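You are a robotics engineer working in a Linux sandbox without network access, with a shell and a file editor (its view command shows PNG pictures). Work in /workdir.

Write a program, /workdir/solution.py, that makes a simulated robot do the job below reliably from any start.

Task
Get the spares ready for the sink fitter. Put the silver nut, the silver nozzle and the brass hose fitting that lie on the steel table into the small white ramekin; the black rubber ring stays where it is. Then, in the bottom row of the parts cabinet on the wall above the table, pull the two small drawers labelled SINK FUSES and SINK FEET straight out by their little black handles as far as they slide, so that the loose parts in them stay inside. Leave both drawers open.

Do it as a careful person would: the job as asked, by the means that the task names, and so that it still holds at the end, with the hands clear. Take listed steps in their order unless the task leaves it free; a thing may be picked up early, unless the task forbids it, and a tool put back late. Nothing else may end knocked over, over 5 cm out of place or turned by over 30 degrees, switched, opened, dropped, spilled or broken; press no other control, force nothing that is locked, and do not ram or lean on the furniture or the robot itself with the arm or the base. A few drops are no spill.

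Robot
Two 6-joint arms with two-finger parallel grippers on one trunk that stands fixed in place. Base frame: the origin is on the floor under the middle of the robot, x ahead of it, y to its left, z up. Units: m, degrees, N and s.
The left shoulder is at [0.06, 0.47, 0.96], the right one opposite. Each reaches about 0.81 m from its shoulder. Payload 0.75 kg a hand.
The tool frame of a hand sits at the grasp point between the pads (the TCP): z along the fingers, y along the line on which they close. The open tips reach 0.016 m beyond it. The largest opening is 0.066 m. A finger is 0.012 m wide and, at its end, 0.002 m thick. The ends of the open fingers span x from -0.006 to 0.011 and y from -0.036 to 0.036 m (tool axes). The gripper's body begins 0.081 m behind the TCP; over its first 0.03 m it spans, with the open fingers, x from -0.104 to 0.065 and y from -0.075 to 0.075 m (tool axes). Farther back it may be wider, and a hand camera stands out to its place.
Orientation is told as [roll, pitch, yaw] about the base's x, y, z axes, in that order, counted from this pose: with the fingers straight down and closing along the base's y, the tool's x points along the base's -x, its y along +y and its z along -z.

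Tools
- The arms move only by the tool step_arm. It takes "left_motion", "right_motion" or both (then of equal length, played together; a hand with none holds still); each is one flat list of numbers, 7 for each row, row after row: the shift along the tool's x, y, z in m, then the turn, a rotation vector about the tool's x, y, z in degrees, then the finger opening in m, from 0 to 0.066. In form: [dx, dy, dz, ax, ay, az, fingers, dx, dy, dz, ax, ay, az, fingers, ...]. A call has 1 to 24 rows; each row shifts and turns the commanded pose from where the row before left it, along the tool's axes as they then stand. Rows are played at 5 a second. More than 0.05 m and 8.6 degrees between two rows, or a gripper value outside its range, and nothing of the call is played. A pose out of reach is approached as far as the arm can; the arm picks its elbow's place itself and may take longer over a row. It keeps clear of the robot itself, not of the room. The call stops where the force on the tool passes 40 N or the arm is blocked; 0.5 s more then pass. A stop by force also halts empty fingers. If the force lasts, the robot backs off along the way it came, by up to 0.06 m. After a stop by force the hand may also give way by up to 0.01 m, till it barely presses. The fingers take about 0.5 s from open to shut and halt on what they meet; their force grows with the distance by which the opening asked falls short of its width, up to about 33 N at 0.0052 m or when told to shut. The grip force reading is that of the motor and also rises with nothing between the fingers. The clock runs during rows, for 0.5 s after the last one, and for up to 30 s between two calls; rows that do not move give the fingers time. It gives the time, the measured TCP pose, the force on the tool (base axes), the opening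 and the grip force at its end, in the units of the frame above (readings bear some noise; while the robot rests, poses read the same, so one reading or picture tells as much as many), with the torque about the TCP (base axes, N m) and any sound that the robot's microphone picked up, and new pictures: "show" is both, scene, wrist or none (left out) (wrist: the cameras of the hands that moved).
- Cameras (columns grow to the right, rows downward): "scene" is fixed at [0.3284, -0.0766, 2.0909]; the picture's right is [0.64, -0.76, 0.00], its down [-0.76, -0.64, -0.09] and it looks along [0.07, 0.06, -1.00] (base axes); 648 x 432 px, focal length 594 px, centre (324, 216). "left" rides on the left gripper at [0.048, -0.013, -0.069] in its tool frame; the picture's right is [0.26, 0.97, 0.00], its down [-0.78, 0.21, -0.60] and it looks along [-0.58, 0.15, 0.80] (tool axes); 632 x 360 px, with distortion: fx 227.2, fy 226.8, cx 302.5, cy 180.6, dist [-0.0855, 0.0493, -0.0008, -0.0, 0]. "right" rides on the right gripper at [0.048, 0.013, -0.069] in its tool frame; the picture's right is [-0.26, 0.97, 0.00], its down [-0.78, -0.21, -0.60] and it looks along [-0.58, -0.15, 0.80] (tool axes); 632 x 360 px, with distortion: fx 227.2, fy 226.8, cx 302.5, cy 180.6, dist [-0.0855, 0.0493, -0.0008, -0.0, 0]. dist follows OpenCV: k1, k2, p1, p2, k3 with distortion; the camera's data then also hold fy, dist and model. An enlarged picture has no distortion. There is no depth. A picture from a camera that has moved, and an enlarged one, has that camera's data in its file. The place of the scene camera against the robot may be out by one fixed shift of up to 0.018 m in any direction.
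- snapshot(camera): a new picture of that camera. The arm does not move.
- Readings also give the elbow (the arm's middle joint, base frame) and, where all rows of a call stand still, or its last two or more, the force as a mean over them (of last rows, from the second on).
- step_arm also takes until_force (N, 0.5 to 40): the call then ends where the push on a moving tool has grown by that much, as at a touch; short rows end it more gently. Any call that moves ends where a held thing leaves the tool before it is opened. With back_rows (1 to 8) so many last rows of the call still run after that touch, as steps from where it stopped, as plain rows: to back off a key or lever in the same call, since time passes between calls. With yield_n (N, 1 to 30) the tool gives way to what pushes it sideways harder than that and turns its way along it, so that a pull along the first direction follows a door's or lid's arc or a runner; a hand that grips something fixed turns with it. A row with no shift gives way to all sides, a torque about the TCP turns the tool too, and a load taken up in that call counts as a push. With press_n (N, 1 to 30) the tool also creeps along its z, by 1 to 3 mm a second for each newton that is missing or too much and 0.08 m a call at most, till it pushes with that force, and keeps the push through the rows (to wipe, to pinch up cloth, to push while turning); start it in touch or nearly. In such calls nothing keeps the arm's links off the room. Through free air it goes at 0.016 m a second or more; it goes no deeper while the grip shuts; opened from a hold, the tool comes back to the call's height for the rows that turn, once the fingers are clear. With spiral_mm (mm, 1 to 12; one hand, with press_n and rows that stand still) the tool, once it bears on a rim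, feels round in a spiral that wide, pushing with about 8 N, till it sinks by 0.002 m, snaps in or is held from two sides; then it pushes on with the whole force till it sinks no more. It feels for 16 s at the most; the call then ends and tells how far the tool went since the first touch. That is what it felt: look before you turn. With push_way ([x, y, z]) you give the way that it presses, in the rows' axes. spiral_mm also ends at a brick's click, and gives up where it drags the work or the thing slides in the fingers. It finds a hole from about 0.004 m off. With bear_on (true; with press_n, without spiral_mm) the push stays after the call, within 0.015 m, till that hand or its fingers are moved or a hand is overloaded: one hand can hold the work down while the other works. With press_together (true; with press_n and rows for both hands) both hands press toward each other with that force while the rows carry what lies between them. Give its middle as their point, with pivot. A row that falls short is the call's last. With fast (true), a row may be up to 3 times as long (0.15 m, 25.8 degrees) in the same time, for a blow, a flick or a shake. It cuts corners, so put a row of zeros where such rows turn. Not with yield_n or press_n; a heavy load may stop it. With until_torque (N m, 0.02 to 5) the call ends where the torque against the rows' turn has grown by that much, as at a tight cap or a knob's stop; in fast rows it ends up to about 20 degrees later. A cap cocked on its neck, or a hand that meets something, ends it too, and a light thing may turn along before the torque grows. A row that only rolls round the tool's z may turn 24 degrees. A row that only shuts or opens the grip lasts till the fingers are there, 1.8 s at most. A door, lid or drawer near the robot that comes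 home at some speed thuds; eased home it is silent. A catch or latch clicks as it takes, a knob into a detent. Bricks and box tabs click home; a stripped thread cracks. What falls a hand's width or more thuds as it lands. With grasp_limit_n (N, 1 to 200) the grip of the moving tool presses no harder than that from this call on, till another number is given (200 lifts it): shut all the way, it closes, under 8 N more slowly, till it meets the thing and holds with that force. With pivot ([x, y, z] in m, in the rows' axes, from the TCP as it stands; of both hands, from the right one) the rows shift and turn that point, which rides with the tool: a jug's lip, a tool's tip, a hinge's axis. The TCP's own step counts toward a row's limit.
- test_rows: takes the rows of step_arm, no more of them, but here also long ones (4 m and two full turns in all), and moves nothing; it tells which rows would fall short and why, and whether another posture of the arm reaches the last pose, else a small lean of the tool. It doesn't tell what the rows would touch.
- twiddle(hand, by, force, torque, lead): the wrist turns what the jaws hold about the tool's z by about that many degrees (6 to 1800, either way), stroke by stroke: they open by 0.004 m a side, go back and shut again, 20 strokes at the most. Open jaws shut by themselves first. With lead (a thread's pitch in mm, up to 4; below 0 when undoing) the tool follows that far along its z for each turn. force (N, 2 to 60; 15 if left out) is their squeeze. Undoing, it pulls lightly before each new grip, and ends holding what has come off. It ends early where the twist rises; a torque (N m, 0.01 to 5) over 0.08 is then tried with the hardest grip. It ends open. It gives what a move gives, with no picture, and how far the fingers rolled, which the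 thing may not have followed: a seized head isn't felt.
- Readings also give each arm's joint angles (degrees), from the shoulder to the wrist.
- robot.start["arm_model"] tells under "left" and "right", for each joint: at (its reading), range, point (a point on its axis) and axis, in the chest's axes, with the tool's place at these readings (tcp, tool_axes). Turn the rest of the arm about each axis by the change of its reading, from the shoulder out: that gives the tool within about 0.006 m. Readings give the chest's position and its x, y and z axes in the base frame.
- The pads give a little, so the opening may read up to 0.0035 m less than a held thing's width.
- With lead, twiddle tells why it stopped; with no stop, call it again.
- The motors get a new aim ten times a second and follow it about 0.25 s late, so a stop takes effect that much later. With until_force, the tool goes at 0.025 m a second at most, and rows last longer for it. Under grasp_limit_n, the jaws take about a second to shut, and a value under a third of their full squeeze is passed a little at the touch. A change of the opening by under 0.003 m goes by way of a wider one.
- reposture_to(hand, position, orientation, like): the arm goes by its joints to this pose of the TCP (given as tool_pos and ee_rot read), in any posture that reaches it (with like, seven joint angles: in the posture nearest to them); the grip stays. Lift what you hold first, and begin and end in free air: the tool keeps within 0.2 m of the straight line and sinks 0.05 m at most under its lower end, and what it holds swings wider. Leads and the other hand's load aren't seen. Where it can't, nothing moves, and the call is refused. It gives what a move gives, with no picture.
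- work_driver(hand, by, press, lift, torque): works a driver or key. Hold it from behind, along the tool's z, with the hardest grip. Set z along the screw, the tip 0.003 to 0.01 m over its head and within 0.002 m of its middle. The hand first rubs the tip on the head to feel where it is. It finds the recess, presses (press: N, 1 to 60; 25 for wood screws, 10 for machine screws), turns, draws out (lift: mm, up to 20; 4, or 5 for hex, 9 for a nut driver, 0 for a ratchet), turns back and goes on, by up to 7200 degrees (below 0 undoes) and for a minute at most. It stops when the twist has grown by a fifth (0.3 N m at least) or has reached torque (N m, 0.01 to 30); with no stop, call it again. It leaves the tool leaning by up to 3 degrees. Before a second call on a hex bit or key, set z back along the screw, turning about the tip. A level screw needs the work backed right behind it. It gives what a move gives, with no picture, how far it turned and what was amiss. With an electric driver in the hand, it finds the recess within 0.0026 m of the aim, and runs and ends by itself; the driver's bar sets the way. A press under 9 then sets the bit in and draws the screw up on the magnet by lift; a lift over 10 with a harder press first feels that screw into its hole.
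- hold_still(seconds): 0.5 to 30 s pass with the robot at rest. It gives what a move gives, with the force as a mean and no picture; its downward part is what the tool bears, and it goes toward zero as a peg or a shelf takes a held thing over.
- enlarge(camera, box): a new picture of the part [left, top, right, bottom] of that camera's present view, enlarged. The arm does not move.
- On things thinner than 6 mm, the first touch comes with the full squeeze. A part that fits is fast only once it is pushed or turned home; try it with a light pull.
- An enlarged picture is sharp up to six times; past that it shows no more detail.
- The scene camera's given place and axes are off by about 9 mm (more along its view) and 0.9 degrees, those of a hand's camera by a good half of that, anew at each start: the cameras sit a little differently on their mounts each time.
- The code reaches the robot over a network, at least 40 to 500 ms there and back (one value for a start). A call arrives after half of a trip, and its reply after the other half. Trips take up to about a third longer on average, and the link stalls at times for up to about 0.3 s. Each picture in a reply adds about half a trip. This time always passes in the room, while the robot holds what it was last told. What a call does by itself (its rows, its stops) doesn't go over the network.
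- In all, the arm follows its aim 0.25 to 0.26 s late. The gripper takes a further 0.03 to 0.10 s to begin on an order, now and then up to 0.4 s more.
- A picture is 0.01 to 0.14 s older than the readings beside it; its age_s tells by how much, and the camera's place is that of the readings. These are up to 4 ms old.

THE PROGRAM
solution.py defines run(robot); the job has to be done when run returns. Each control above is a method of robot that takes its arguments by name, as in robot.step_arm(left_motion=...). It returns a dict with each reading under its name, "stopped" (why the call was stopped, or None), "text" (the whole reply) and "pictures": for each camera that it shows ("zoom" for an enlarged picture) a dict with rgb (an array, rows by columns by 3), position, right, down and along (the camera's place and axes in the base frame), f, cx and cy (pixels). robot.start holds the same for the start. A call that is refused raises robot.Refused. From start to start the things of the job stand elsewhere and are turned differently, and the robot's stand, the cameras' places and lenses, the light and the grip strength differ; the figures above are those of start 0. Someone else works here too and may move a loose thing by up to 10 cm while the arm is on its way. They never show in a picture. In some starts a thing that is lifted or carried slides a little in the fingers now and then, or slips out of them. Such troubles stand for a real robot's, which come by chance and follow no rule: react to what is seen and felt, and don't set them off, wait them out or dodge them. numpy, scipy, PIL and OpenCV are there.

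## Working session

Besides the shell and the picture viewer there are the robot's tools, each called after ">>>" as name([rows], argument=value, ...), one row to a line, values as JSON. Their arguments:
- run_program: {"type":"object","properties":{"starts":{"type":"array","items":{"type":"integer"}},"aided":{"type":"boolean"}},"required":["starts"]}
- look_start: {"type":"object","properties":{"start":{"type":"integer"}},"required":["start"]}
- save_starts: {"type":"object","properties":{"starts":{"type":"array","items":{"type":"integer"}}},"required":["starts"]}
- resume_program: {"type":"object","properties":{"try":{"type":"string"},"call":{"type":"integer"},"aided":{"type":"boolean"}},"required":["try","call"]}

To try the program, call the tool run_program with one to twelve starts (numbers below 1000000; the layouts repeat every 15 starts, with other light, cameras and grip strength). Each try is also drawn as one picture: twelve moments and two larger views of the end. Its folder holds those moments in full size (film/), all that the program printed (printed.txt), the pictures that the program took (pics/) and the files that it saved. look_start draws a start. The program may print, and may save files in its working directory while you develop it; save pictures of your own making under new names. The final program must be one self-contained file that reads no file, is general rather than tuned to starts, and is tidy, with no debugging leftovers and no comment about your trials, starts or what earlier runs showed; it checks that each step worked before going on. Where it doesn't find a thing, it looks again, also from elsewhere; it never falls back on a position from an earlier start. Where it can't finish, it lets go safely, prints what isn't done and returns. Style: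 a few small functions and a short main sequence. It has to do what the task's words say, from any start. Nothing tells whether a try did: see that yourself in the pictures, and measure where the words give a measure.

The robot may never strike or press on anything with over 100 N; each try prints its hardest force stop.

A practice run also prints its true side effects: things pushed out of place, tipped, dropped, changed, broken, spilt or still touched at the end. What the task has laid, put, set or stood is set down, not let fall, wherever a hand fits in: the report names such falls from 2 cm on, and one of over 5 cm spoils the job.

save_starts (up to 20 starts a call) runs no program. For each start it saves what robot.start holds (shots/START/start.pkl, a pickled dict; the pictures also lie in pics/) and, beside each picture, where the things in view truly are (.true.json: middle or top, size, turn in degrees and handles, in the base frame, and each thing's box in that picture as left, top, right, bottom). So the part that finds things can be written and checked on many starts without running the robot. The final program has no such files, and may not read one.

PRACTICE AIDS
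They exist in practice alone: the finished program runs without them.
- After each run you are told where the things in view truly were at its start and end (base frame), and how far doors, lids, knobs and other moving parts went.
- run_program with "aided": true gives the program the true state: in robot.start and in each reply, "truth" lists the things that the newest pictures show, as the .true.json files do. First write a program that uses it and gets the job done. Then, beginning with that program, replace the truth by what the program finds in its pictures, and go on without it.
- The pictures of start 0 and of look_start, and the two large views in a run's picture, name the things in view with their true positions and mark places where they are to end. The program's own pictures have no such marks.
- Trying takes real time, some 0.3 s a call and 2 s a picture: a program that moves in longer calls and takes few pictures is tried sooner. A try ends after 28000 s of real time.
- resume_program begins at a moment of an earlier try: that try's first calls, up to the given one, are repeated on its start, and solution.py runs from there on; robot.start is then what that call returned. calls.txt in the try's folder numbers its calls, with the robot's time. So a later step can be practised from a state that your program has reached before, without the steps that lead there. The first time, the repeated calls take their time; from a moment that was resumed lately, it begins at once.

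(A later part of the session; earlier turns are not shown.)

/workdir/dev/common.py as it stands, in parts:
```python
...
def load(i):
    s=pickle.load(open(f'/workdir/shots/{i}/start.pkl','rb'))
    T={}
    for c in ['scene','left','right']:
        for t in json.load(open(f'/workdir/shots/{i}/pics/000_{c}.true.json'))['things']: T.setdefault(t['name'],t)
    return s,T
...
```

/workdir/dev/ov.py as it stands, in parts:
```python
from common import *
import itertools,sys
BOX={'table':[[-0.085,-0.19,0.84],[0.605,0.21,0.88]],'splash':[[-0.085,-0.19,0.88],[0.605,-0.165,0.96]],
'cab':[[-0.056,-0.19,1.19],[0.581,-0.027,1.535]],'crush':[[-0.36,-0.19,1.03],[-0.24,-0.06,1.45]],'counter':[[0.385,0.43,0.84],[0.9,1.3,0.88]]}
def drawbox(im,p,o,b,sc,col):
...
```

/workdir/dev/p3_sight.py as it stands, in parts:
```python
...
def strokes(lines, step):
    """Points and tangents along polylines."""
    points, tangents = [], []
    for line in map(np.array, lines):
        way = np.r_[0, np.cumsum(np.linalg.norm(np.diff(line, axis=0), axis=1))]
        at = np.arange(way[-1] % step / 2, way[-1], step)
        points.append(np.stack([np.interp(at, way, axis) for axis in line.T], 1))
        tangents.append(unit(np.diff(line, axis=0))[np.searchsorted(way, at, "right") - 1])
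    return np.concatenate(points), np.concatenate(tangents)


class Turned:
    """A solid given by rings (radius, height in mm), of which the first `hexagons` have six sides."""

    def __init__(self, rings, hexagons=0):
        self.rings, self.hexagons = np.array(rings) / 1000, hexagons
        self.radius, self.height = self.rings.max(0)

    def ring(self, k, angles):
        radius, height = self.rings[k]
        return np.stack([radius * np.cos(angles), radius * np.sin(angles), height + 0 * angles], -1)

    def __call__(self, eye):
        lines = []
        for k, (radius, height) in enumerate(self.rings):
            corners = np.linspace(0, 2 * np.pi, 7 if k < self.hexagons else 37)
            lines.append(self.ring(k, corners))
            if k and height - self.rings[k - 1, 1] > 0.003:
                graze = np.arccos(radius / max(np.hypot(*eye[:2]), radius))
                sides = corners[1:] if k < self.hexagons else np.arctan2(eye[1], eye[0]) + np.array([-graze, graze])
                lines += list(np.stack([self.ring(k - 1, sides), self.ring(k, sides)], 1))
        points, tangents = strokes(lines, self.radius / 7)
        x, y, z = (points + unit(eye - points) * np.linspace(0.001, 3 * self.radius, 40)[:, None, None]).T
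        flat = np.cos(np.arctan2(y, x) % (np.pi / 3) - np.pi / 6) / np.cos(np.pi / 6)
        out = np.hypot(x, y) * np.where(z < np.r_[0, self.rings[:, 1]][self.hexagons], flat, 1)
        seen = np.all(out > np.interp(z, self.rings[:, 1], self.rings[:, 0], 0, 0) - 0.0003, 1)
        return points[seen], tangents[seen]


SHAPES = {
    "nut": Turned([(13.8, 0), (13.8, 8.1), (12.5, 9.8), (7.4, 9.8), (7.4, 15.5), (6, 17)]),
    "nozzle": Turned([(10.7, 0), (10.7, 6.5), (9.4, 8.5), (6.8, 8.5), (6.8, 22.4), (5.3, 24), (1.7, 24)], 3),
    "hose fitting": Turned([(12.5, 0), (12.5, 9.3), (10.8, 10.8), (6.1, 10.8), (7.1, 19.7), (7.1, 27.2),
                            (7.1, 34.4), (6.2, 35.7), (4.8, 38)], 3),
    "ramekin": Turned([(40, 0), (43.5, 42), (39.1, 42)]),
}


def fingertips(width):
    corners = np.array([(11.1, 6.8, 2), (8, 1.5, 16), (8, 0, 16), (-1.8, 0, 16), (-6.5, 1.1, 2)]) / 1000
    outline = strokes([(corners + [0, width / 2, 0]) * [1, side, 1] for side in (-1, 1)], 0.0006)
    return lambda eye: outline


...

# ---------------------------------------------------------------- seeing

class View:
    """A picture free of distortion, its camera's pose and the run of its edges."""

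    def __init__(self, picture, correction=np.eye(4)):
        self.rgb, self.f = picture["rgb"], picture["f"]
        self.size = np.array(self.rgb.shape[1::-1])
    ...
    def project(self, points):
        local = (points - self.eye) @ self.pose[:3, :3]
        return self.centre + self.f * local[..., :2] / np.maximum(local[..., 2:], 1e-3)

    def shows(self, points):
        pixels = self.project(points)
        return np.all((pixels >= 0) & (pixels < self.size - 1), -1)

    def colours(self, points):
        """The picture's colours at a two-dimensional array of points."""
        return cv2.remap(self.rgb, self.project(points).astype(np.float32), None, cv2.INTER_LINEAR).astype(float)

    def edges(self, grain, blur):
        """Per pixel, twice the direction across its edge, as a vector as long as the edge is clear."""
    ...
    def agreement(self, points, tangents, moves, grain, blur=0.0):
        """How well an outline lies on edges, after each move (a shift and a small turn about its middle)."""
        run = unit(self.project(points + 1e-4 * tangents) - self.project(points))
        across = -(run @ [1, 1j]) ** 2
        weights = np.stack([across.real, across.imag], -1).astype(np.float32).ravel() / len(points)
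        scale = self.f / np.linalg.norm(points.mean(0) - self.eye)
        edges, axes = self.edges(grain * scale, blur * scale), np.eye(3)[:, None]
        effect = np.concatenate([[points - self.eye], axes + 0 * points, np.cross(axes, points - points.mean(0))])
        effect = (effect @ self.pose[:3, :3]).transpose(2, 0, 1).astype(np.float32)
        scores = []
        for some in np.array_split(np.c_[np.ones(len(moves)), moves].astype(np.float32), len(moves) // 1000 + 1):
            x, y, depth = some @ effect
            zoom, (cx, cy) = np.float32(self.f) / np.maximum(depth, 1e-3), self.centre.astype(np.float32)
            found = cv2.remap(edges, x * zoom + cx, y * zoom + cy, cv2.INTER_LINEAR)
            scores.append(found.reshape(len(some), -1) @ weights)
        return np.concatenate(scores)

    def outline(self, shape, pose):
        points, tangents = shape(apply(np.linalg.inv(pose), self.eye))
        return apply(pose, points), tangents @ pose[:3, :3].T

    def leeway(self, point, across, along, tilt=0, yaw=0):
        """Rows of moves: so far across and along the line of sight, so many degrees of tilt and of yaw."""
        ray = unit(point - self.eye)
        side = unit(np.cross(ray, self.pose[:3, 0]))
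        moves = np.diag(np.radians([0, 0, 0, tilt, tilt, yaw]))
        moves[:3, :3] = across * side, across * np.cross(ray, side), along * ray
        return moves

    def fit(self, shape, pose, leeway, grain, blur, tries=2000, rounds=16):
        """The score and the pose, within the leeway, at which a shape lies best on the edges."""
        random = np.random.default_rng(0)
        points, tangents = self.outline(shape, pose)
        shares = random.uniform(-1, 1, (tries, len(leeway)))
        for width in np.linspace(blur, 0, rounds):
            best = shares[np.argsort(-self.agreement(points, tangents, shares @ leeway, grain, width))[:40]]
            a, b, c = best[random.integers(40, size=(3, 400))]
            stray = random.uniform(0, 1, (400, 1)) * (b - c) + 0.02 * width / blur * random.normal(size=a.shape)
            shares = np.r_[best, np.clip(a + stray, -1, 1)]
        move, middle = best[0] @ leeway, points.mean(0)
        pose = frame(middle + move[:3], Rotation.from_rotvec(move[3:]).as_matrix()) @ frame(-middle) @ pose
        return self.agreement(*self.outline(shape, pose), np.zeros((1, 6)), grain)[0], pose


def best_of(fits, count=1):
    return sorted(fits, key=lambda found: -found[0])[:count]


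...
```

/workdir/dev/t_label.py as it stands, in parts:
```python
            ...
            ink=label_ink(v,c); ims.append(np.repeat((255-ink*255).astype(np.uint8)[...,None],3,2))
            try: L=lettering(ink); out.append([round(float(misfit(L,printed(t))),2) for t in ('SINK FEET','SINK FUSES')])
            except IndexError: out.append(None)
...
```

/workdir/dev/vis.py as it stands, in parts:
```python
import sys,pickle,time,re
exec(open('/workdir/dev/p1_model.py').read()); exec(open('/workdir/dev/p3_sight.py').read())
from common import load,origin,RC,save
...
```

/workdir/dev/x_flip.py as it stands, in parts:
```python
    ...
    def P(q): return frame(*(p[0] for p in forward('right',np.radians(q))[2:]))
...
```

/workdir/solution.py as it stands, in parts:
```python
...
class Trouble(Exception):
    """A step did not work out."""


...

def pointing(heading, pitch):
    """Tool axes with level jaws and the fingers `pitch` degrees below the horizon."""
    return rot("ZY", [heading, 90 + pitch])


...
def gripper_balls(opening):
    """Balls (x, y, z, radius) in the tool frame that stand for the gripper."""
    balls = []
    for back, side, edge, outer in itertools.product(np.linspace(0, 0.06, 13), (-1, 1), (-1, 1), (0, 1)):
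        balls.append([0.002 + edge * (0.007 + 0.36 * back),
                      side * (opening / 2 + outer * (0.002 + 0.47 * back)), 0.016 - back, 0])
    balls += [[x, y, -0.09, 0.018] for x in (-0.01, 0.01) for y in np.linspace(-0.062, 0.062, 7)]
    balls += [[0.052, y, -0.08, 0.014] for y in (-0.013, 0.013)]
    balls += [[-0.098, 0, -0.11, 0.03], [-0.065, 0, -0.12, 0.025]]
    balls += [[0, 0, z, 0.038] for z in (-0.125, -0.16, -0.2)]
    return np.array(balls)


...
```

View /tmp/m.png

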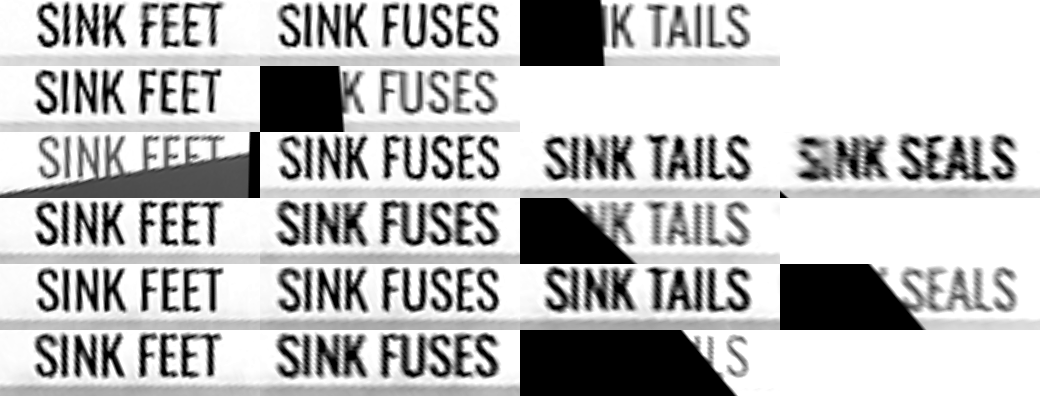

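```bash
cd /workdir/dev; mkdir -p old; cp p1_model.py p2_arm.py p3_sight.py old/
cat > p1_model.py <<'E'
"""Put three spares into the ramekin, then pull two labelled drawers fully open.

Every place comes from the pictures: known shapes are fitted to their edges, first
with the scene camera and then, close up, with the camera of the working hand.
The constants are the shapes of the robot, the furniture and the parts, in metres.
"""
import itertools

import cv2
import numpy as np
from scipy.spatial.transform import Rotation

PARTS = ("nut", "nozzle", "hose fitting")
LABELS = ("SINK FUSES", "SINK FEET")

# The robot.
SHOULDER = {"left": np.array([0.06, 0.47, 0.96]), "right": np.array([0.06, -0.47, 0.96])}
UPPER_ARM, FOREARM, HAND = 0.3059, 0.3, 0.1997
JOINT_LOW = np.radians([-170, -88, 15, -85, -100, -168])
JOINT_HIGH = np.radians([170, 80, 163, 85, 122, 168])
PLATE = np.array([[-0.24, -0.61, 0.0], [0.18, 0.61, 0.835]])
OPEN = 0.066
FINGER_CORNER = np.array([0.008, 0, 0.016])

# The furniture, in the room frame: its origin is on the floor under the handle of the
# cabinet's bottom right drawer, x runs left along the wall and y out of the wall.
TABLE = np.array([[-0.087, -0.165], [0.61, 0.199]])
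TABLE_Z, RAMEKIN_FLOOR = 0.88, 0.005
HANDLE_Z, COLUMN, ROW, FRONT, TRAVEL = 1.228, 0.105, 0.085, -0.026, 0.13
CABINET = np.array([[-0.056, -0.19, 1.19], [0.581, FRONT, 1.54]])
FURNITURE = np.array([
    CABINET,
    [[-0.035, -0.19, 1.22], [0.56, 0.004, 1.49]],     # its handles
    [[-1.5, -0.6, 0.0], [1.5, -0.19, 2.5]],           # wall
    [[-0.087, -0.19, 0.0], [0.61, -0.175, 0.96]],     # splashback
    [[-0.35, -0.19, 1.02], [-0.245, -0.065, 1.7]],    # can crusher
    [[-0.39, -0.19, 1.15], [-0.24, -0.06, 1.7]],      # its head
    [[0.385, 0.43, 0.0], [1.2, 1.5, 0.92]],           # side counter
    [[0.46, 0.45, 0.0], [1.2, 1.5, 1.03]],            # what stands on it
    [[0.6, 0.43, 0.0], [1.2, 1.5, 1.2]],
])
UP = np.array([0.0, 0, 1])


class Trouble(Exception):
    """A step did not work out."""


# ---------------------------------------------------------------- geometry

def rot(axes, angles):
    return Rotation.from_euler(axes, angles, degrees=True).as_matrix()


def frame(place, turn=np.eye(3)):
    """One pose or an array of poses, as 4 x 4 matrices."""
    pose = np.zeros((*np.broadcast_shapes(np.shape(place)[:-1], turn.shape[:-2]), 4, 4))
    pose[..., :3, :3], pose[..., :3, 3], pose[..., 3, 3] = turn, place, 1
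    return pose


def apply(pose, points):
    return np.asarray(points) @ np.swapaxes(pose[..., :3, :3], -1, -2) + pose[..., :3, 3]


def length(v):
    return np.linalg.norm(v, axis=-1)


def unit(v):
    return v / np.maximum(length(v), 1e-12)[..., None]


def between(start, end, shares):
    """Poses along the straight way from one pose to another."""
    shares = np.reshape(shares, (-1, 1))
    turn = Rotation.from_matrix(end[:3, :3] @ start[:3, :3].T).as_rotvec()
    return frame(start[:3, 3] + shares * (end - start)[:3, 3],
                 Rotation.from_rotvec(shares * turn).as_matrix() @ start[:3, :3])


def degrees_apart(a, b):
    return Rotation.from_matrix(a[:3, :3] @ b[:3, :3].T).magnitude() * 180 / np.pi


def pointing(heading, pitch):
    """Tool axes with level jaws and the fingers `pitch` degrees below the horizon."""
    return rot("ZY", np.stack(np.broadcast_arrays(heading, 90 + pitch), -1))


def forward(side, q):
    """Elbow places and tool poses for joint angles."""
    upper = Rotation.from_euler("ZY", q[..., :2])
    fore = upper * Rotation.from_rotvec(q[..., 2:3] * [0, 1, 0])
    tool = (fore * Rotation.from_euler("ZYZ", q[..., 3:])).as_matrix()
    elbow = SHOULDER[side] + upper.apply(UPPER_ARM * UP)
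    return elbow, frame(elbow + fore.apply(FOREARM * UP) + HAND * tool[..., 2], tool)


def inverse(side, pose):
    """Joint angles for tool poses; the elbow comes out straight where they are too far."""
    x, y, z = (pose[..., :3, 3] - HAND * pose[..., :3, 2] - SHOULDER[side]).T
    bend = np.arccos(np.clip((x * x + y * y + z * z - UPPER_ARM ** 2 - FOREARM ** 2) / (2 * UPPER_ARM * FOREARM), -1, 1))
    lean = np.arctan2(np.hypot(x, y), z) - np.arctan2(FOREARM * np.sin(bend), UPPER_ARM + FOREARM * np.cos(bend))
    fore = Rotation.from_euler("ZY", np.stack([np.arctan2(y, x), lean + bend], -1))
    m = (fore.inv().as_matrix() @ pose[..., :3, :3]).T
    way = np.copysign(1, m[2, 0])
    return np.stack([np.arctan2(y, x), lean, bend, np.arctan2(way * m[2, 1], way * m[2, 0]),
                     way * np.arccos(np.clip(m[2, 2], -1, 1)), np.arctan2(way * m[1, 2], -way * m[0, 2])], -1)


def reachable(q):
    return np.all((q > JOINT_LOW) & (q < JOINT_HIGH), -1) & (abs(q[..., 4]) > 0.15)


def gripper_balls(opening):
    """Balls (x, y, z, radius) in the tool frame that stand for the gripper."""
    balls = [[x, side * (opening / 2 + thick), 0.016 - back, 0] for back in np.linspace(0, 0.06, 16)
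             for x in (0.008 + 0.28 * back, -0.003 - 0.36 * back) for thick in (0, 0.002 + 0.42 * back) for side in (-1, 1)]
    balls += [[x, y, -0.09, 0.018] for x in (-0.01, 0.01) for y in np.linspace(-0.062, 0.062, 7)]
    balls += [[0.052, y, -0.08, 0.014] for y in (-0.013, 0.013)]
    balls += [[-0.098, 0, -0.11, 0.03], [-0.065, 0, -0.12, 0.025]]
    return np.array(balls + [[0, 0, z, 0.038] for z in (-0.125, -0.16, -0.2)])


def box_gap(points, box):
    beyond = np.maximum(box[0] - points, points - box[1])
    return length(np.maximum(beyond, 0)) + np.minimum(beyond.max(-1), 0)


def tube_gap(points, place, inner, outer, top):
    """Distance to an upright tube that stands on the table."""
    section = np.stack([length(points[..., :2] - place[:2]), points[..., 2]], -1)
    return box_gap(section, np.array([[inner, 0], [outer, top]]))
E
python - <<'E'
s=open('p3_sight.py').read()
a=s.index('def best_of(')
s=s[:a].rstrip()+'\n'
s=s.replace('''    def __init__(self, rings, hexagons=0):
        self.rings, self.hexagons = np.array(rings) / 1000, hexagons
        self.radius, self.height = self.rings.max(0)

    def ring(self, k, angles):
        radius, height = self.rings[k]
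        return np.stack([radius * np.cos(angles), radius * np.sin(angles), height + 0 * angles], -1)

    def __call__(self, eye):
        lines = []
        for k, (radius, height) in enumerate(self.rings):
            corners = np.linspace(0, 2 * np.pi, 7 if k < self.hexagons else 37)
            lines.append(self.ring(k, corners))
            if k and height - self.rings[k - 1, 1] > 0.003:
                graze = np.arccos(radius / max(np.hypot(*eye[:2]), radius))
                sides = corners[1:] if k < self.hexagons else np.arctan2(eye[1], eye[0]) + np.array([-graze, graze])
''','''    def __init__(self, rings, hexagons=0):
        self.rings, self.hexagons = np.array(rings) / 1000, hexagons
        self.radius, self.height = self.rings.max(0)
        self.loops = [self.ring(k, np.linspace(0, 2 * np.pi, 7 if k < hexagons else 37)) for k in range(len(rings))]
        self.hull, self.middle = np.concatenate(self.loops), UP * self.height / 2

    def ring(self, k, angles):
        radius, height = self.rings[k]
        return np.stack([radius * np.cos(angles), radius * np.sin(angles), height + 0 * angles], -1)

    def resting(self, place, turn=np.eye(3), level=TABLE_Z):
        """Its pose when it rests on a level, turned so, with its middle over `place`."""
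        return frame([*(place - turn @ self.middle)[:2], level - (self.hull @ turn[2]).min()], turn)

    def turns(self, fallen):
        """The ways in which it can rest: upright, or else fallen over."""
        upright = [rot("z", yaw) for yaw in ((0, 20, 40) if self.hexagons else (0,))]
        if not fallen:
            return upright
        tilts = (100,) if self.hexagons else (90, 134)
        lying = [rot("ZYZ", [yaw, tilt, 30]) for tilt in tilts for yaw in range(0, 360, 15)]
        return lying + [turn @ rot("x", 180) for turn in upright]

    def __call__(self, eye):
        lines = list(self.loops)
        for k, (radius, height) in enumerate(self.rings):
            if k and height - self.rings[k - 1, 1] > 0.003:
                graze = np.arccos(radius / max(length(eye[:2]), radius)) * np.array([-1, 1])
                sides = np.arange(6) * np.pi / 3 if k < self.hexagons else np.arctan2(eye[1], eye[0]) + graze
''')
s=s.replace('''    "ramekin": Turned([(40, 0), (43.5, 42), (39.1, 42)]),
''','''    "ramekin": Turned([(40, 0), (43.5, 42), (39.1, 42)]),
    "ring": Turned([(23, 0), (23, 5), (15.5, 5)]),
''')
s=s.replace("np.linalg.norm(np.diff(line, axis=0), axis=1)","length(np.diff(line, axis=0))").replace("np.linalg.norm(points.mean(0) - self.eye)","length(points.mean(0) - self.eye)")
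s=s.replace('''        """The score and the pose, within the leeway, at which a shape lies best on the edges."""''','''        """The pose, within the leeway, at which a shape lies best on the edges."""''')
s=s.replace('''        return self.agreement(*self.outline(shape, pose), np.zeros((1, 6)), grain)[0], pose
''','''        points, tangents = self.outline(shape, pose)
        score = self.agreement(points, tangents, np.zeros((1, 6)), grain)[0] / max(self.shows(points).mean(), 0.6)
        return Fit(score, (score - 0.15) * np.sqrt(len(points)), pose)


def best_of(fits, count=1):
    return sorted(fits, key=lambda fit: -fit.merit)[:count]
''')
s=s.replace('''# ---------------------------------------------------------------- seeing

''','''# ---------------------------------------------------------------- seeing

# The score is the share of an outline that lies on edges; the merit also counts the outline's length.
Fit = namedtuple("Fit", "score merit pose")


''')
s+='''

def right_colour(view, name, pose):
    """Whether what lies at this pose is brass, black or silver, as the thing of that name is."""
    shape = SHAPES[name]
    body = shape.hull * [0.75, 0.75, 1] if name != "ring" else shape.ring(1, np.arange(40)) * [0.85, 0.85, 1]
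    around = apply(pose, shape.middle) + 2 * shape.radius * np.c_[np.cos(np.arange(60)), np.sin(np.arange(60)), np.zeros(60)]
    around = around[view.shows(around)]
    if not len(around):
        return False
    own, table = (np.median(view.colours(points[None])[0], 0) + 10 for points in (apply(pose, body), around))
    red, green, blue = np.log(own / table)
    return green < -0.15 if name == "ring" else (red - blue > 0.4) == (name == "hose fitting")


def lettering(ink):
    """Writing, cropped and brought to a standard size and contrast."""
    rows, columns = np.flatnonzero(ink.max(1) > 0.5), np.flatnonzero(ink.max(0) > 0.5)
    ink = cv2.resize(ink[rows[0]:rows[-1] + 1, columns[0]:columns[-1] + 1], (100, 12), interpolation=cv2.INTER_AREA)
    ink = cv2.GaussianBlur(ink, (0, 0), 0.8)
    return (ink - ink.mean()) / (ink.std() + 1e-6)


def label_misfit(view, room, handle, text):
    """How unlike the text the label over a handle is, with the letters' widths left free."""
    x, z = np.meshgrid(np.linspace(0.039, -0.039, 260), np.linspace(0.0435, 0.0235, 66))
    grey = view.colours(apply(room, handle + np.stack([x, FRONT + 0 * x, z], -1))).mean(-1)
    dark, light = np.percentile(grey, [3, 80])
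    if light < dark + 20:
        return np.inf
    typed = cv2.putText(np.zeros((80, 45 * len(text)), np.uint8), text, (10, 60), cv2.FONT_HERSHEY_SIMPLEX, 2, 255, 7)
    seen, wanted = lettering(np.clip((light - grey) / (light - dark), 0, 1)), lettering(typed / 255)
    total = np.r_[0, np.full(99, np.inf)]
    for cost in ((seen[:, :, None] - wanted[:, None]) ** 2).mean(0):
        total = cost + np.min([total + 0.3, np.r_[np.inf, total[:-1]], np.r_[np.inf, np.inf, total[:-2]] + 0.3], 0)
    return total[-1] / 100


class World:
    """The room and the things on its table, as last seen."""

    def __init__(self, robot):
        self.robot = robot
        self.things = {}    # name: pose, of what stands on the table
        self.stowed = {}    # name: offset from the ramekin's middle, of the parts that are in it
        self.pulled = {}    # column: how far that drawer of the bottom row is out
        self.find_room()

    def find_room(self):
        """Fit the table and the cabinet, and correct the scene camera so that they come out level."""
        for picture in (self.robot.start, None, None):
            view = View((picture or self.robot.snapshot(camera="scene"))["pictures"]["scene"])
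            guesses = [frame([0.6, 0, 0], rot("z", yaw)) @ frame([-0.2, 0, 0]) for yaw in range(0, 181, 5)]
            rough = [view.fit(table_and_cabinet, pose, np.diag([0.25, 0.25, 0.01, 0, 0, 0.05]), 0.002, 0.008, 12000, 8)
                     for pose in guesses]
            fit, = best_of(view.fit(table_and_cabinet, fit.pose, view.leeway(fit.pose[:3, 3] + UP, 0.025, 0.06, 3, 3),
                                    0.002, 0.006, 10000, 30) for fit in best_of(rough, 5))
            if fit.score > 0.27:
                self.correction = frame(view.eye, levelling(fit.pose)) @ frame(-view.eye)
                self.correction[2, 3] -= (self.correction @ fit.pose)[2, 3]
                self.room = self.correction @ fit.pose
                return
        raise Trouble("the table and the cabinet were not found")

    def places(self, step, margin):
        """A grid of places on the table."""
        low, high = TABLE + [[margin], [-margin]]
        lines = [np.linspace(a, b, int((b - a) / step) + 2) for a, b in zip(low, high)]
        return apply(self.room, list(itertools.product(*lines, [TABLE_Z])))

    def middle(self, name):
        return apply(self.things[name], SHAPES[name].middle)

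    def table_view(self, zoom=4):
        """The scene camera's view of the table, pieced together from enlargements."""
        view = View(self.robot.snapshot(camera="scene")["pictures"]["scene"], self.correction)
        spots = np.concatenate([self.places(0.02, 0) + height * UP for height in (0, 0.04)])
        pixels, tile = view.project(spots[view.shows(spots)]).astype(int), view.size // zoom
        low = np.maximum(pixels.min(0) - 3, 0)
        corners = np.minimum(low + np.unique((pixels - low) // tile, axis=0) * tile, view.size - tile)
        low, high = corners.min(0), corners.max(0) + tile
        rgb = cv2.resize(view.rgb[low[1]:high[1], low[0]:high[0]], None, fx=zoom, fy=zoom)
        for corner in corners:
            box = [int(v) for v in (*corner, *corner + tile)]
            piece = self.robot.enlarge(camera="scene", box=box)["pictures"]["zoom"]
            x, y = (corner - low) * zoom
            patch = rgb[y:y + view.size[1], x:x + view.size[0]]
            patch[:] = np.clip(piece["rgb"] * np.median((patch + 1.0) / (piece["rgb"] + 1.0), (0, 1)), 0, 255)
        return View({**piece, "rgb": rgb, "cx": piece["cx"] + x, "cy": piece["cy"] + y}, self.correction)

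    def behind_cabinet(self, view, point):
        ray = apply(np.linalg.inv(self.room), np.linspace(point, view.eye, 60))
        return box_gap(ray, CABINET).min() < 0.004

    def search(self, view, name, fallen):
        """The likeliest poses of a thing on the table."""
        shape, fits = SHAPES[name], []
        slide = np.c_[0.06 * self.room[:3, :2].T, np.zeros((2, 4))]
        for place in self.places(0.125, 0.06):
            fits += best_of((view.fit(shape, shape.resting(place, turn), slide, 0.0005, 0.001, 8000, 4)
                             for turn in shape.turns(fallen)), 2)
        fits = [fit for fit in fits if not self.behind_cabinet(view, apply(fit.pose, shape.middle))]
        return [view.fit(shape, fit.pose, view.leeway(fit.pose[:3, 3], 0.002, 0.01, 3, 10), 0.0005, 0.0005, 500, 8)
                for fit in best_of(fits, 8)]

    def survey(self, parts):
        """Look for the ramekin, the ring and these parts with the scene camera."""
        view, seen = self.table_view(), {}
        for fallen, names in ((False, ["ramekin", "ring"]), (False, parts), (True, parts)):
            fits = [(name, fit) for name in names if name not in seen for fit in self.search(view, name, fallen)]
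            for name, fit in sorted(fits, key=lambda pair: -pair[1].merit):
                place = apply(fit.pose, SHAPES[name].middle)
                free = all(length((place - self.middle(other))[:2]) > SHAPES[other].radius + 0.005 for other in seen)
                if name not in seen and free and fit.score > 0.33 and right_colour(view, name, fit.pose):
                    seen[name] = fit
                    self.things[name] = SHAPES[name].resting(place, fit.pose[:3, :3] if fallen else np.eye(3))
        return seen

    def gaps(self, points, skip=()):
        """Distances from points to the furniture, with a margin, and to the things on the table."""
        local = apply(np.linalg.inv(self.room), points)
        drawers = [np.array([[column * COLUMN - 0.05, -0.1, 1.19], [column * COLUMN + 0.05, out + 0.004, 1.28]])
                   for column, out in self.pulled.items()]
        gaps = [box_gap(local, box) - 0.012 for box in [*FURNITURE, *drawers]]
        gaps += [box_gap(local, np.c_[TABLE, [0, TABLE_Z]]) + 0.004, box_gap(points, PLATE) - 0.01]
        for name, pose in self.things.items():
            if name not in skip:
                hull, middle = apply(pose, SHAPES[name].hull), self.middle(name)
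                inner = 0.038 if name == "ramekin" else -1
                gaps.append(tube_gap(points, middle, inner, length((hull - middle)[:, :2]).max(), hull[:, 2].max()))
        return np.min(gaps, 0)
'''
open('p2_sight.py','w').write(s)
s=open('p1_model.py').read()
s=s.replace('import itertools\n','import itertools\nfrom collections import namedtuple\n')
s=s.replace('''def pointing(heading''','''def levelling(pose):
    """The least turn that brings a pose's z axis upright."""
    return Rotation.align_vectors([UP], [pose[:3, 2]])[0].as_matrix()


def pointing(heading''')
open('p1_model.py','w').write(s)
E
rm p3_sight.py p2_arm.py
cat > p3_arm.py <<'E'


# ---------------------------------------------------------------- moving

class Arm:
    """One arm. Its goals are true tool poses; `error` leads from the pose that it reads to the true one."""

    def __init__(self, side, world):
        self.side, self.world, self.robot = side, world, world.robot
        self.read(self.robot.start)
        self.aim, self.grip = self.reading, OPEN
        self.sag, self.slack, self.error = np.zeros(6), np.zeros(6), np.eye(4)
        self.lens = View(self.robot.start["pictures"][side], np.linalg.inv(self.reading))
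        self.mount = Fit(0, 0, np.eye(4))
        self.load = None    # the name of the part in the hand and its pose in the tool frame

    def read(self, reply):
        turn = rot("xyz", reply[self.side + "_ee_rot"]) @ np.diag([-1.0, 1, -1])
        self.reading, self.width = frame(reply[self.side + "_tool_pos"], turn), reply[self.side + "_grip_width"]

    @property
    def pose(self):
        return self.reading @ self.error

    def joints(self, poses):
        return inverse(self.side, poses @ np.linalg.inv(self.error))

    def clearance(self, q, opening, skip=()):
        """Least gap, for each row of joint angles, between the arm with its load and all else."""
        balls = gripper_balls(opening)
        if self.load:
            hull = apply(self.load[1], SHAPES[self.load[0]].hull[::3])
            balls = np.r_[balls, np.c_[hull, np.zeros(len(hull))]]
        elbow, tool = forward(self.side, q)
        tool = tool @ self.error
        hand = balls[:, :3] @ tool[:, :3, :3].transpose(0, 2, 1) + tool[:, None, :3, 3]
        links = [np.linspace(elbow, end, 8, axis=1) for end in (apply(tool, -HAND * UP), (elbow + SHOULDER[self.side]) / 2)]
        gaps = self.world.gaps(np.concatenate([hand, *links], 1), skip)
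        return (gaps - np.r_[balls[:, 3], np.full(16, 0.045)]).min(1)

    def play(self, poses, **options):
        """Send the commanded pose through these poses. False if the arm stopped on the way."""
        steps = [self.aim]
        for pose in poses:
            parts = int(max(length((pose - steps[-1])[:3, 3]) / 0.045, degrees_apart(pose, steps[-1]) / 8)) + 1
            steps += list(between(steps[-1], pose, np.arange(1, parts + 1) / parts))
        for first in range(1, len(steps), 24):
            rows = []
            for pose in steps[first:first + 24]:
                step, self.aim = np.linalg.inv(self.aim) @ pose, pose
                rows += [*step[:3, 3], *Rotation.from_matrix(step[:3, :3]).as_rotvec(degrees=True), self.grip]
            reply = self.robot.step_arm(**{self.side + "_motion": [float(v) for v in rows]}, **options)
            self.read(reply)
            stopped = reply["stopped"] or "short" in reply["text"]
            if stopped:
                self.aim, self.slack = self.reading, -self.sag
            if self.load and self.width < 0.004:
                name, self.load = self.load[0], None
                raise Trouble(f"the {name} slipped out of the fingers")
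            if stopped:
                return False
        return True

    def follow(self, path, pace):
        """Go along a path of joint angles, the command leading by the joints' sag and friction."""
        reach = length((self.reading[:3, 3] - SHOULDER[self.side])[:2])
        band = np.radians([0.17, 1.85 * reach, 0.4, 0.2, 0.3, 0.3])
        self.sag = np.clip(inverse(self.side, self.aim) - inverse(self.side, self.reading) - self.slack, -0.045, 0.045)
        strides = np.maximum(length(np.diff(forward(self.side, path)[1][:, :3, 3], axis=0)) / pace,
                             abs(np.diff(path, axis=0)).max(1) / (3.5 * pace))
        way = np.r_[0, np.cumsum(strides + 1e-6)]
        t = np.linspace(0, 1, int(1.2 * way[-1]) + 3)
        q = np.stack([np.interp((t + t * t * (3 - 2 * t)) / 2 * way[-1], way, joint) for joint in path.T], 1)
        commands = []
        for k in range(len(q)):
            ahead = np.clip((q[min(k + 3, len(q) - 1)] - q[k]) / np.radians(0.15), -1, 1) ** 3
            self.slack = self.slack + ahead * band - abs(ahead) * self.slack
            commands.append(q[k] + self.sag + self.slack)
        commands = np.array(commands)
        commands[:, 2] = np.maximum(commands[:, 2], 0.15)
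        return self.play(forward(self.side, commands)[1])

    def glide(self, goal, pace=0.012):
        """Go straight to a pose."""
        path = self.joints(between(self.pose, goal, np.linspace(0, 1, 9)))
        if path[:, 2].min() < 0.15 or np.ptp(np.sign(path[:, 4])):
            raise Trouble(f"out of the {self.side} arm's reach")
        return self.follow(path, pace)

    def settle(self, goal, within, pace=0.012):
        """Glide to a pose until the readings agree with it. True if they came to."""
        for _ in range(6):
            askew = degrees_apart(goal, self.pose) > 2
            if length((goal - self.pose)[:3, 3]) < within and not askew:
                break
            self.glide(goal if askew else frame(goal[:3, 3], self.pose[:3, :3]), pace)
        return length((goal - self.pose)[:3, 3]) < within + 0.002

    def fingers(self, opening):
        self.grip = float(np.clip(opening, 0, OPEN))
        self.play([self.aim] * 3)

    def detour(self, end, skip):
        """A path of joint angles to `end`: the direct one if it is clear, else one by way of a third posture."""
        start, random = inverse(self.side, self.reading), np.random.default_rng(0)
        first, last = self.clearance(np.array([start, end]), self.grip, skip)
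        best, best_path = -0.02, None
        for spread in np.linspace(0, 1, 300) ** 2 * 0.7:
            via = (start + end) / 2 + spread * random.normal(size=6)
            if spread and (not reachable(via) or via[4] * end[4] < 0 or via[2] < min(start[2], end[2])):
                continue
            path = np.r_[np.linspace(start, via, 16), np.linspace(via, end, 16)[1:]]
            way = np.r_[0, np.cumsum(length(np.diff(forward(self.side, path)[1][:, :3, 3], axis=0)))]
            wanted = np.minimum(0.025, np.minimum(first + 0.1 * way, last + 0.1 * (way[-1] - way)))
            spare = (self.clearance(path, self.grip, skip) - wanted).min()
            if spare > best:
                best, best_path = spare, path
            if best > -0.002:
                break
        if best_path is None:
            raise Trouble(f"no clear way for the {self.side} arm")
        return best_path

    def travel(self, goal, skip=()):
        """Go through free air to a pose."""
        end = self.joints(goal)
        if end[4] * inverse(self.side, self.reading)[4] < 0:
            self.flip_wrist(np.sign(end[4]))
        for _ in range(4):
            if self.follow(self.detour(end, skip), 0.022 if self.load else 0.035):
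                return
            if length((goal - self.pose)[:3, 3]) < 0.02:
                return
        raise Trouble(f"the {self.side} arm keeps being stopped")

    def folded(self, lean, bend, wrist):
        """A tool pose over the robot's own plate, clear of the room."""
        q = np.radians([-70 if self.side == "left" else 70, lean, bend, 0, wrist, 0])
        return forward(self.side, q)[1]

    def flip_wrist(self, way):
        """Bend the wrist through straight to its other side: down for the table, up for the drawers."""
        self.travel(self.folded(-10, 102, -30 * way) @ self.error)
        goal = self.folded(-10, 102, 30 * way)
        turn = Rotation.from_matrix(goal[:3, :3] @ np.diag([-1.0, 1, -1])).as_euler("xyz", degrees=True)
        like = [70, -21, 0, 113, 0, 30 * way, 0]
        self.read(self.robot.reposture_to(hand=self.side, position=goal[:3, 3].tolist(), orientation=turn.tolist(), like=like))
        self.aim = goal
        if degrees_apart(goal, self.reading) > 10:
            self.aim = self.reading
            raise Trouble(f"the {self.side} wrist did not come round")

    def rest(self):
        goal = self.folded(-16, 107, 74) @ self.error
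        if length((goal - self.pose)[:3, 3]) > 0.04:
            self.travel(goal)

    def look(self, point, radius):
        """The hand camera's view of a ball round a point."""
        point, size = apply(np.linalg.inv(self.pose), point), self.lens.size
        half = size / 2 * np.clip(2 * radius * self.lens.f / length(point - self.lens.eye) / size[1], 0.25, 1)
        middle = np.clip(self.lens.project(apply(self.mount.pose, point)), half, size - half)
        box = [int(v) for v in (*middle - half, *middle + half)]
        picture = self.robot.enlarge(camera=self.side, box=box)["pictures"]["zoom"]
        self.reading = View(picture).pose @ np.linalg.inv(self.lens.pose)
        return View(picture, self.pose @ np.linalg.inv(self.reading @ self.mount.pose))

    def calibrate(self):
        """Learn from the fingertips how the camera sits on the hand, unless that is well known."""
        if self.mount.score < 0.9:
            view = self.look(apply(self.pose, 0.01 * UP), 0.04)
            shape, pose = fingertips(self.width), self.pose
            pose = view.fit(shape, pose, view.leeway(pose[:3, 3], 0.016, 0.02), 0.0003, 0.0012, 60000).pose
            fit = view.fit(shape, pose, view.leeway(pose[:3, 3], 0.002, 0.004), 0.0003, 0.0003)
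            if fit.score > max(self.mount.score, 0.5):
                self.mount = fit._replace(pose=self.mount.pose @ np.linalg.inv(self.pose) @ fit.pose)

    def correct(self, move):
        """Take note that the hand, with all that it sees, truly lies moved by this much."""
        self.error = np.linalg.inv(self.reading) @ move @ self.pose
E
python - <<'E'
exec(open('/workdir/dev/p1_model.py').read())
q=np.radians([[70,-10,102,20,25,-30],[50,40,50,65,-65,5]]); P=forward('right',q)[1]
print(np.degrees(inverse('right',P)),np.degrees(inverse('right',P[0])))
print(np.degrees(inverse('right',frame(SHOULDER['right'] + rot("z", 70) @ [0.28, 0, 0.1], pointing(70, 75)))))
print(apply(P,-0.2*UP), apply(P[0],-0.2*UP))
import pickle
for i in range(15):
    s=pickle.load(open(f'/workdir/shots/{i}/start.pkl','rb')); print(i,s['right_joint angles'],end=' | ')
print(s['text'][:300])
E
```

```text
[[ 70. -10. 102.  20.  25. -30.]
 [ 50.  40.  50.  65. -65.   5.]] [ 70. -10. 102.  20.  25. -30.]
[ 7.00000000e+01 -1.35465344e+01  1.04404948e+02 -3.60203720e-15
  7.41415865e+01 -8.45760032e-15]
[[ 0.14432501 -0.23844572  1.2509114 ]
 [ 0.37895653 -0.08949905  1.19421809]] [ 0.14432501 -0.23844572  1.2509114 ]
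0 [14.5, 13.8, 0.0, 144.2, 0.1, 22.1, 14.1] | 1 [14.5, 13.9, 0.0, 144.2, 0.1, 22.1, 14.1] | 2 [14.4, 13.8, 0.0, 144.1, 0.0, 22.1, 14.0] | 3 [14.4, 13.8, 0.0, 144.2, 0.1, 22.2, 14.1] | 4 [14.2, 16.8, 0.0, 72.3, 0.0, 91.6, 14.1] | 5 [30.3, -18.2, 0.0, 141.2, -2.5, 20.6, 5.1] | 6 [14.2, -19.2, 0.0, 90.8, -0.1, 108.9, 14.1] | 7 [14.4, 13.8, 0.0, 144.3, -0.1, 22.1, 14.1] | 8 [14.4, 13.8, 0.0, 144.2, -0.1, 22.1, 14.1] | 9 [14.2, -19.2, 0.0, 90.8, 0.1, 108.9, 14.1] | 10 [14.4, 13.8, 0.0, 144.2, -0.1, 22.1, 14.1] | 11 [14.2, 16.8, 0.0, 72.3, 0.0, 91.7, 14.1] | 12 [14.4, 13.8, 0.0, 144.1, -0.1, 22.1, 14.0] | 13 [14.2, 16.7, 0.0, 72.3, 0.1, 91.7, 14.1] | 14 [14.4, 13.9, 0.0, 144.2, -0.1, 22.1, 14.0] | time: 0.0
left_tool_pos: [0.2999, 0.4696, 1.1581]
left_ee_rot: [0.0, 0.4, 0.1]
left_force: [0.3, 0.7, 1.2]
left_torque: [-0.01, 0.02, 0.01]
left_grip_width: 0.0658
left_finger_force: 0.0
left_joint angles: [0.1, -19.3, 0.0, 90.8, 0.0, 108.9, 0.1]
left_elbow: [0.0181, 0.4712, 1.2633]
right_tool_pos: 
```

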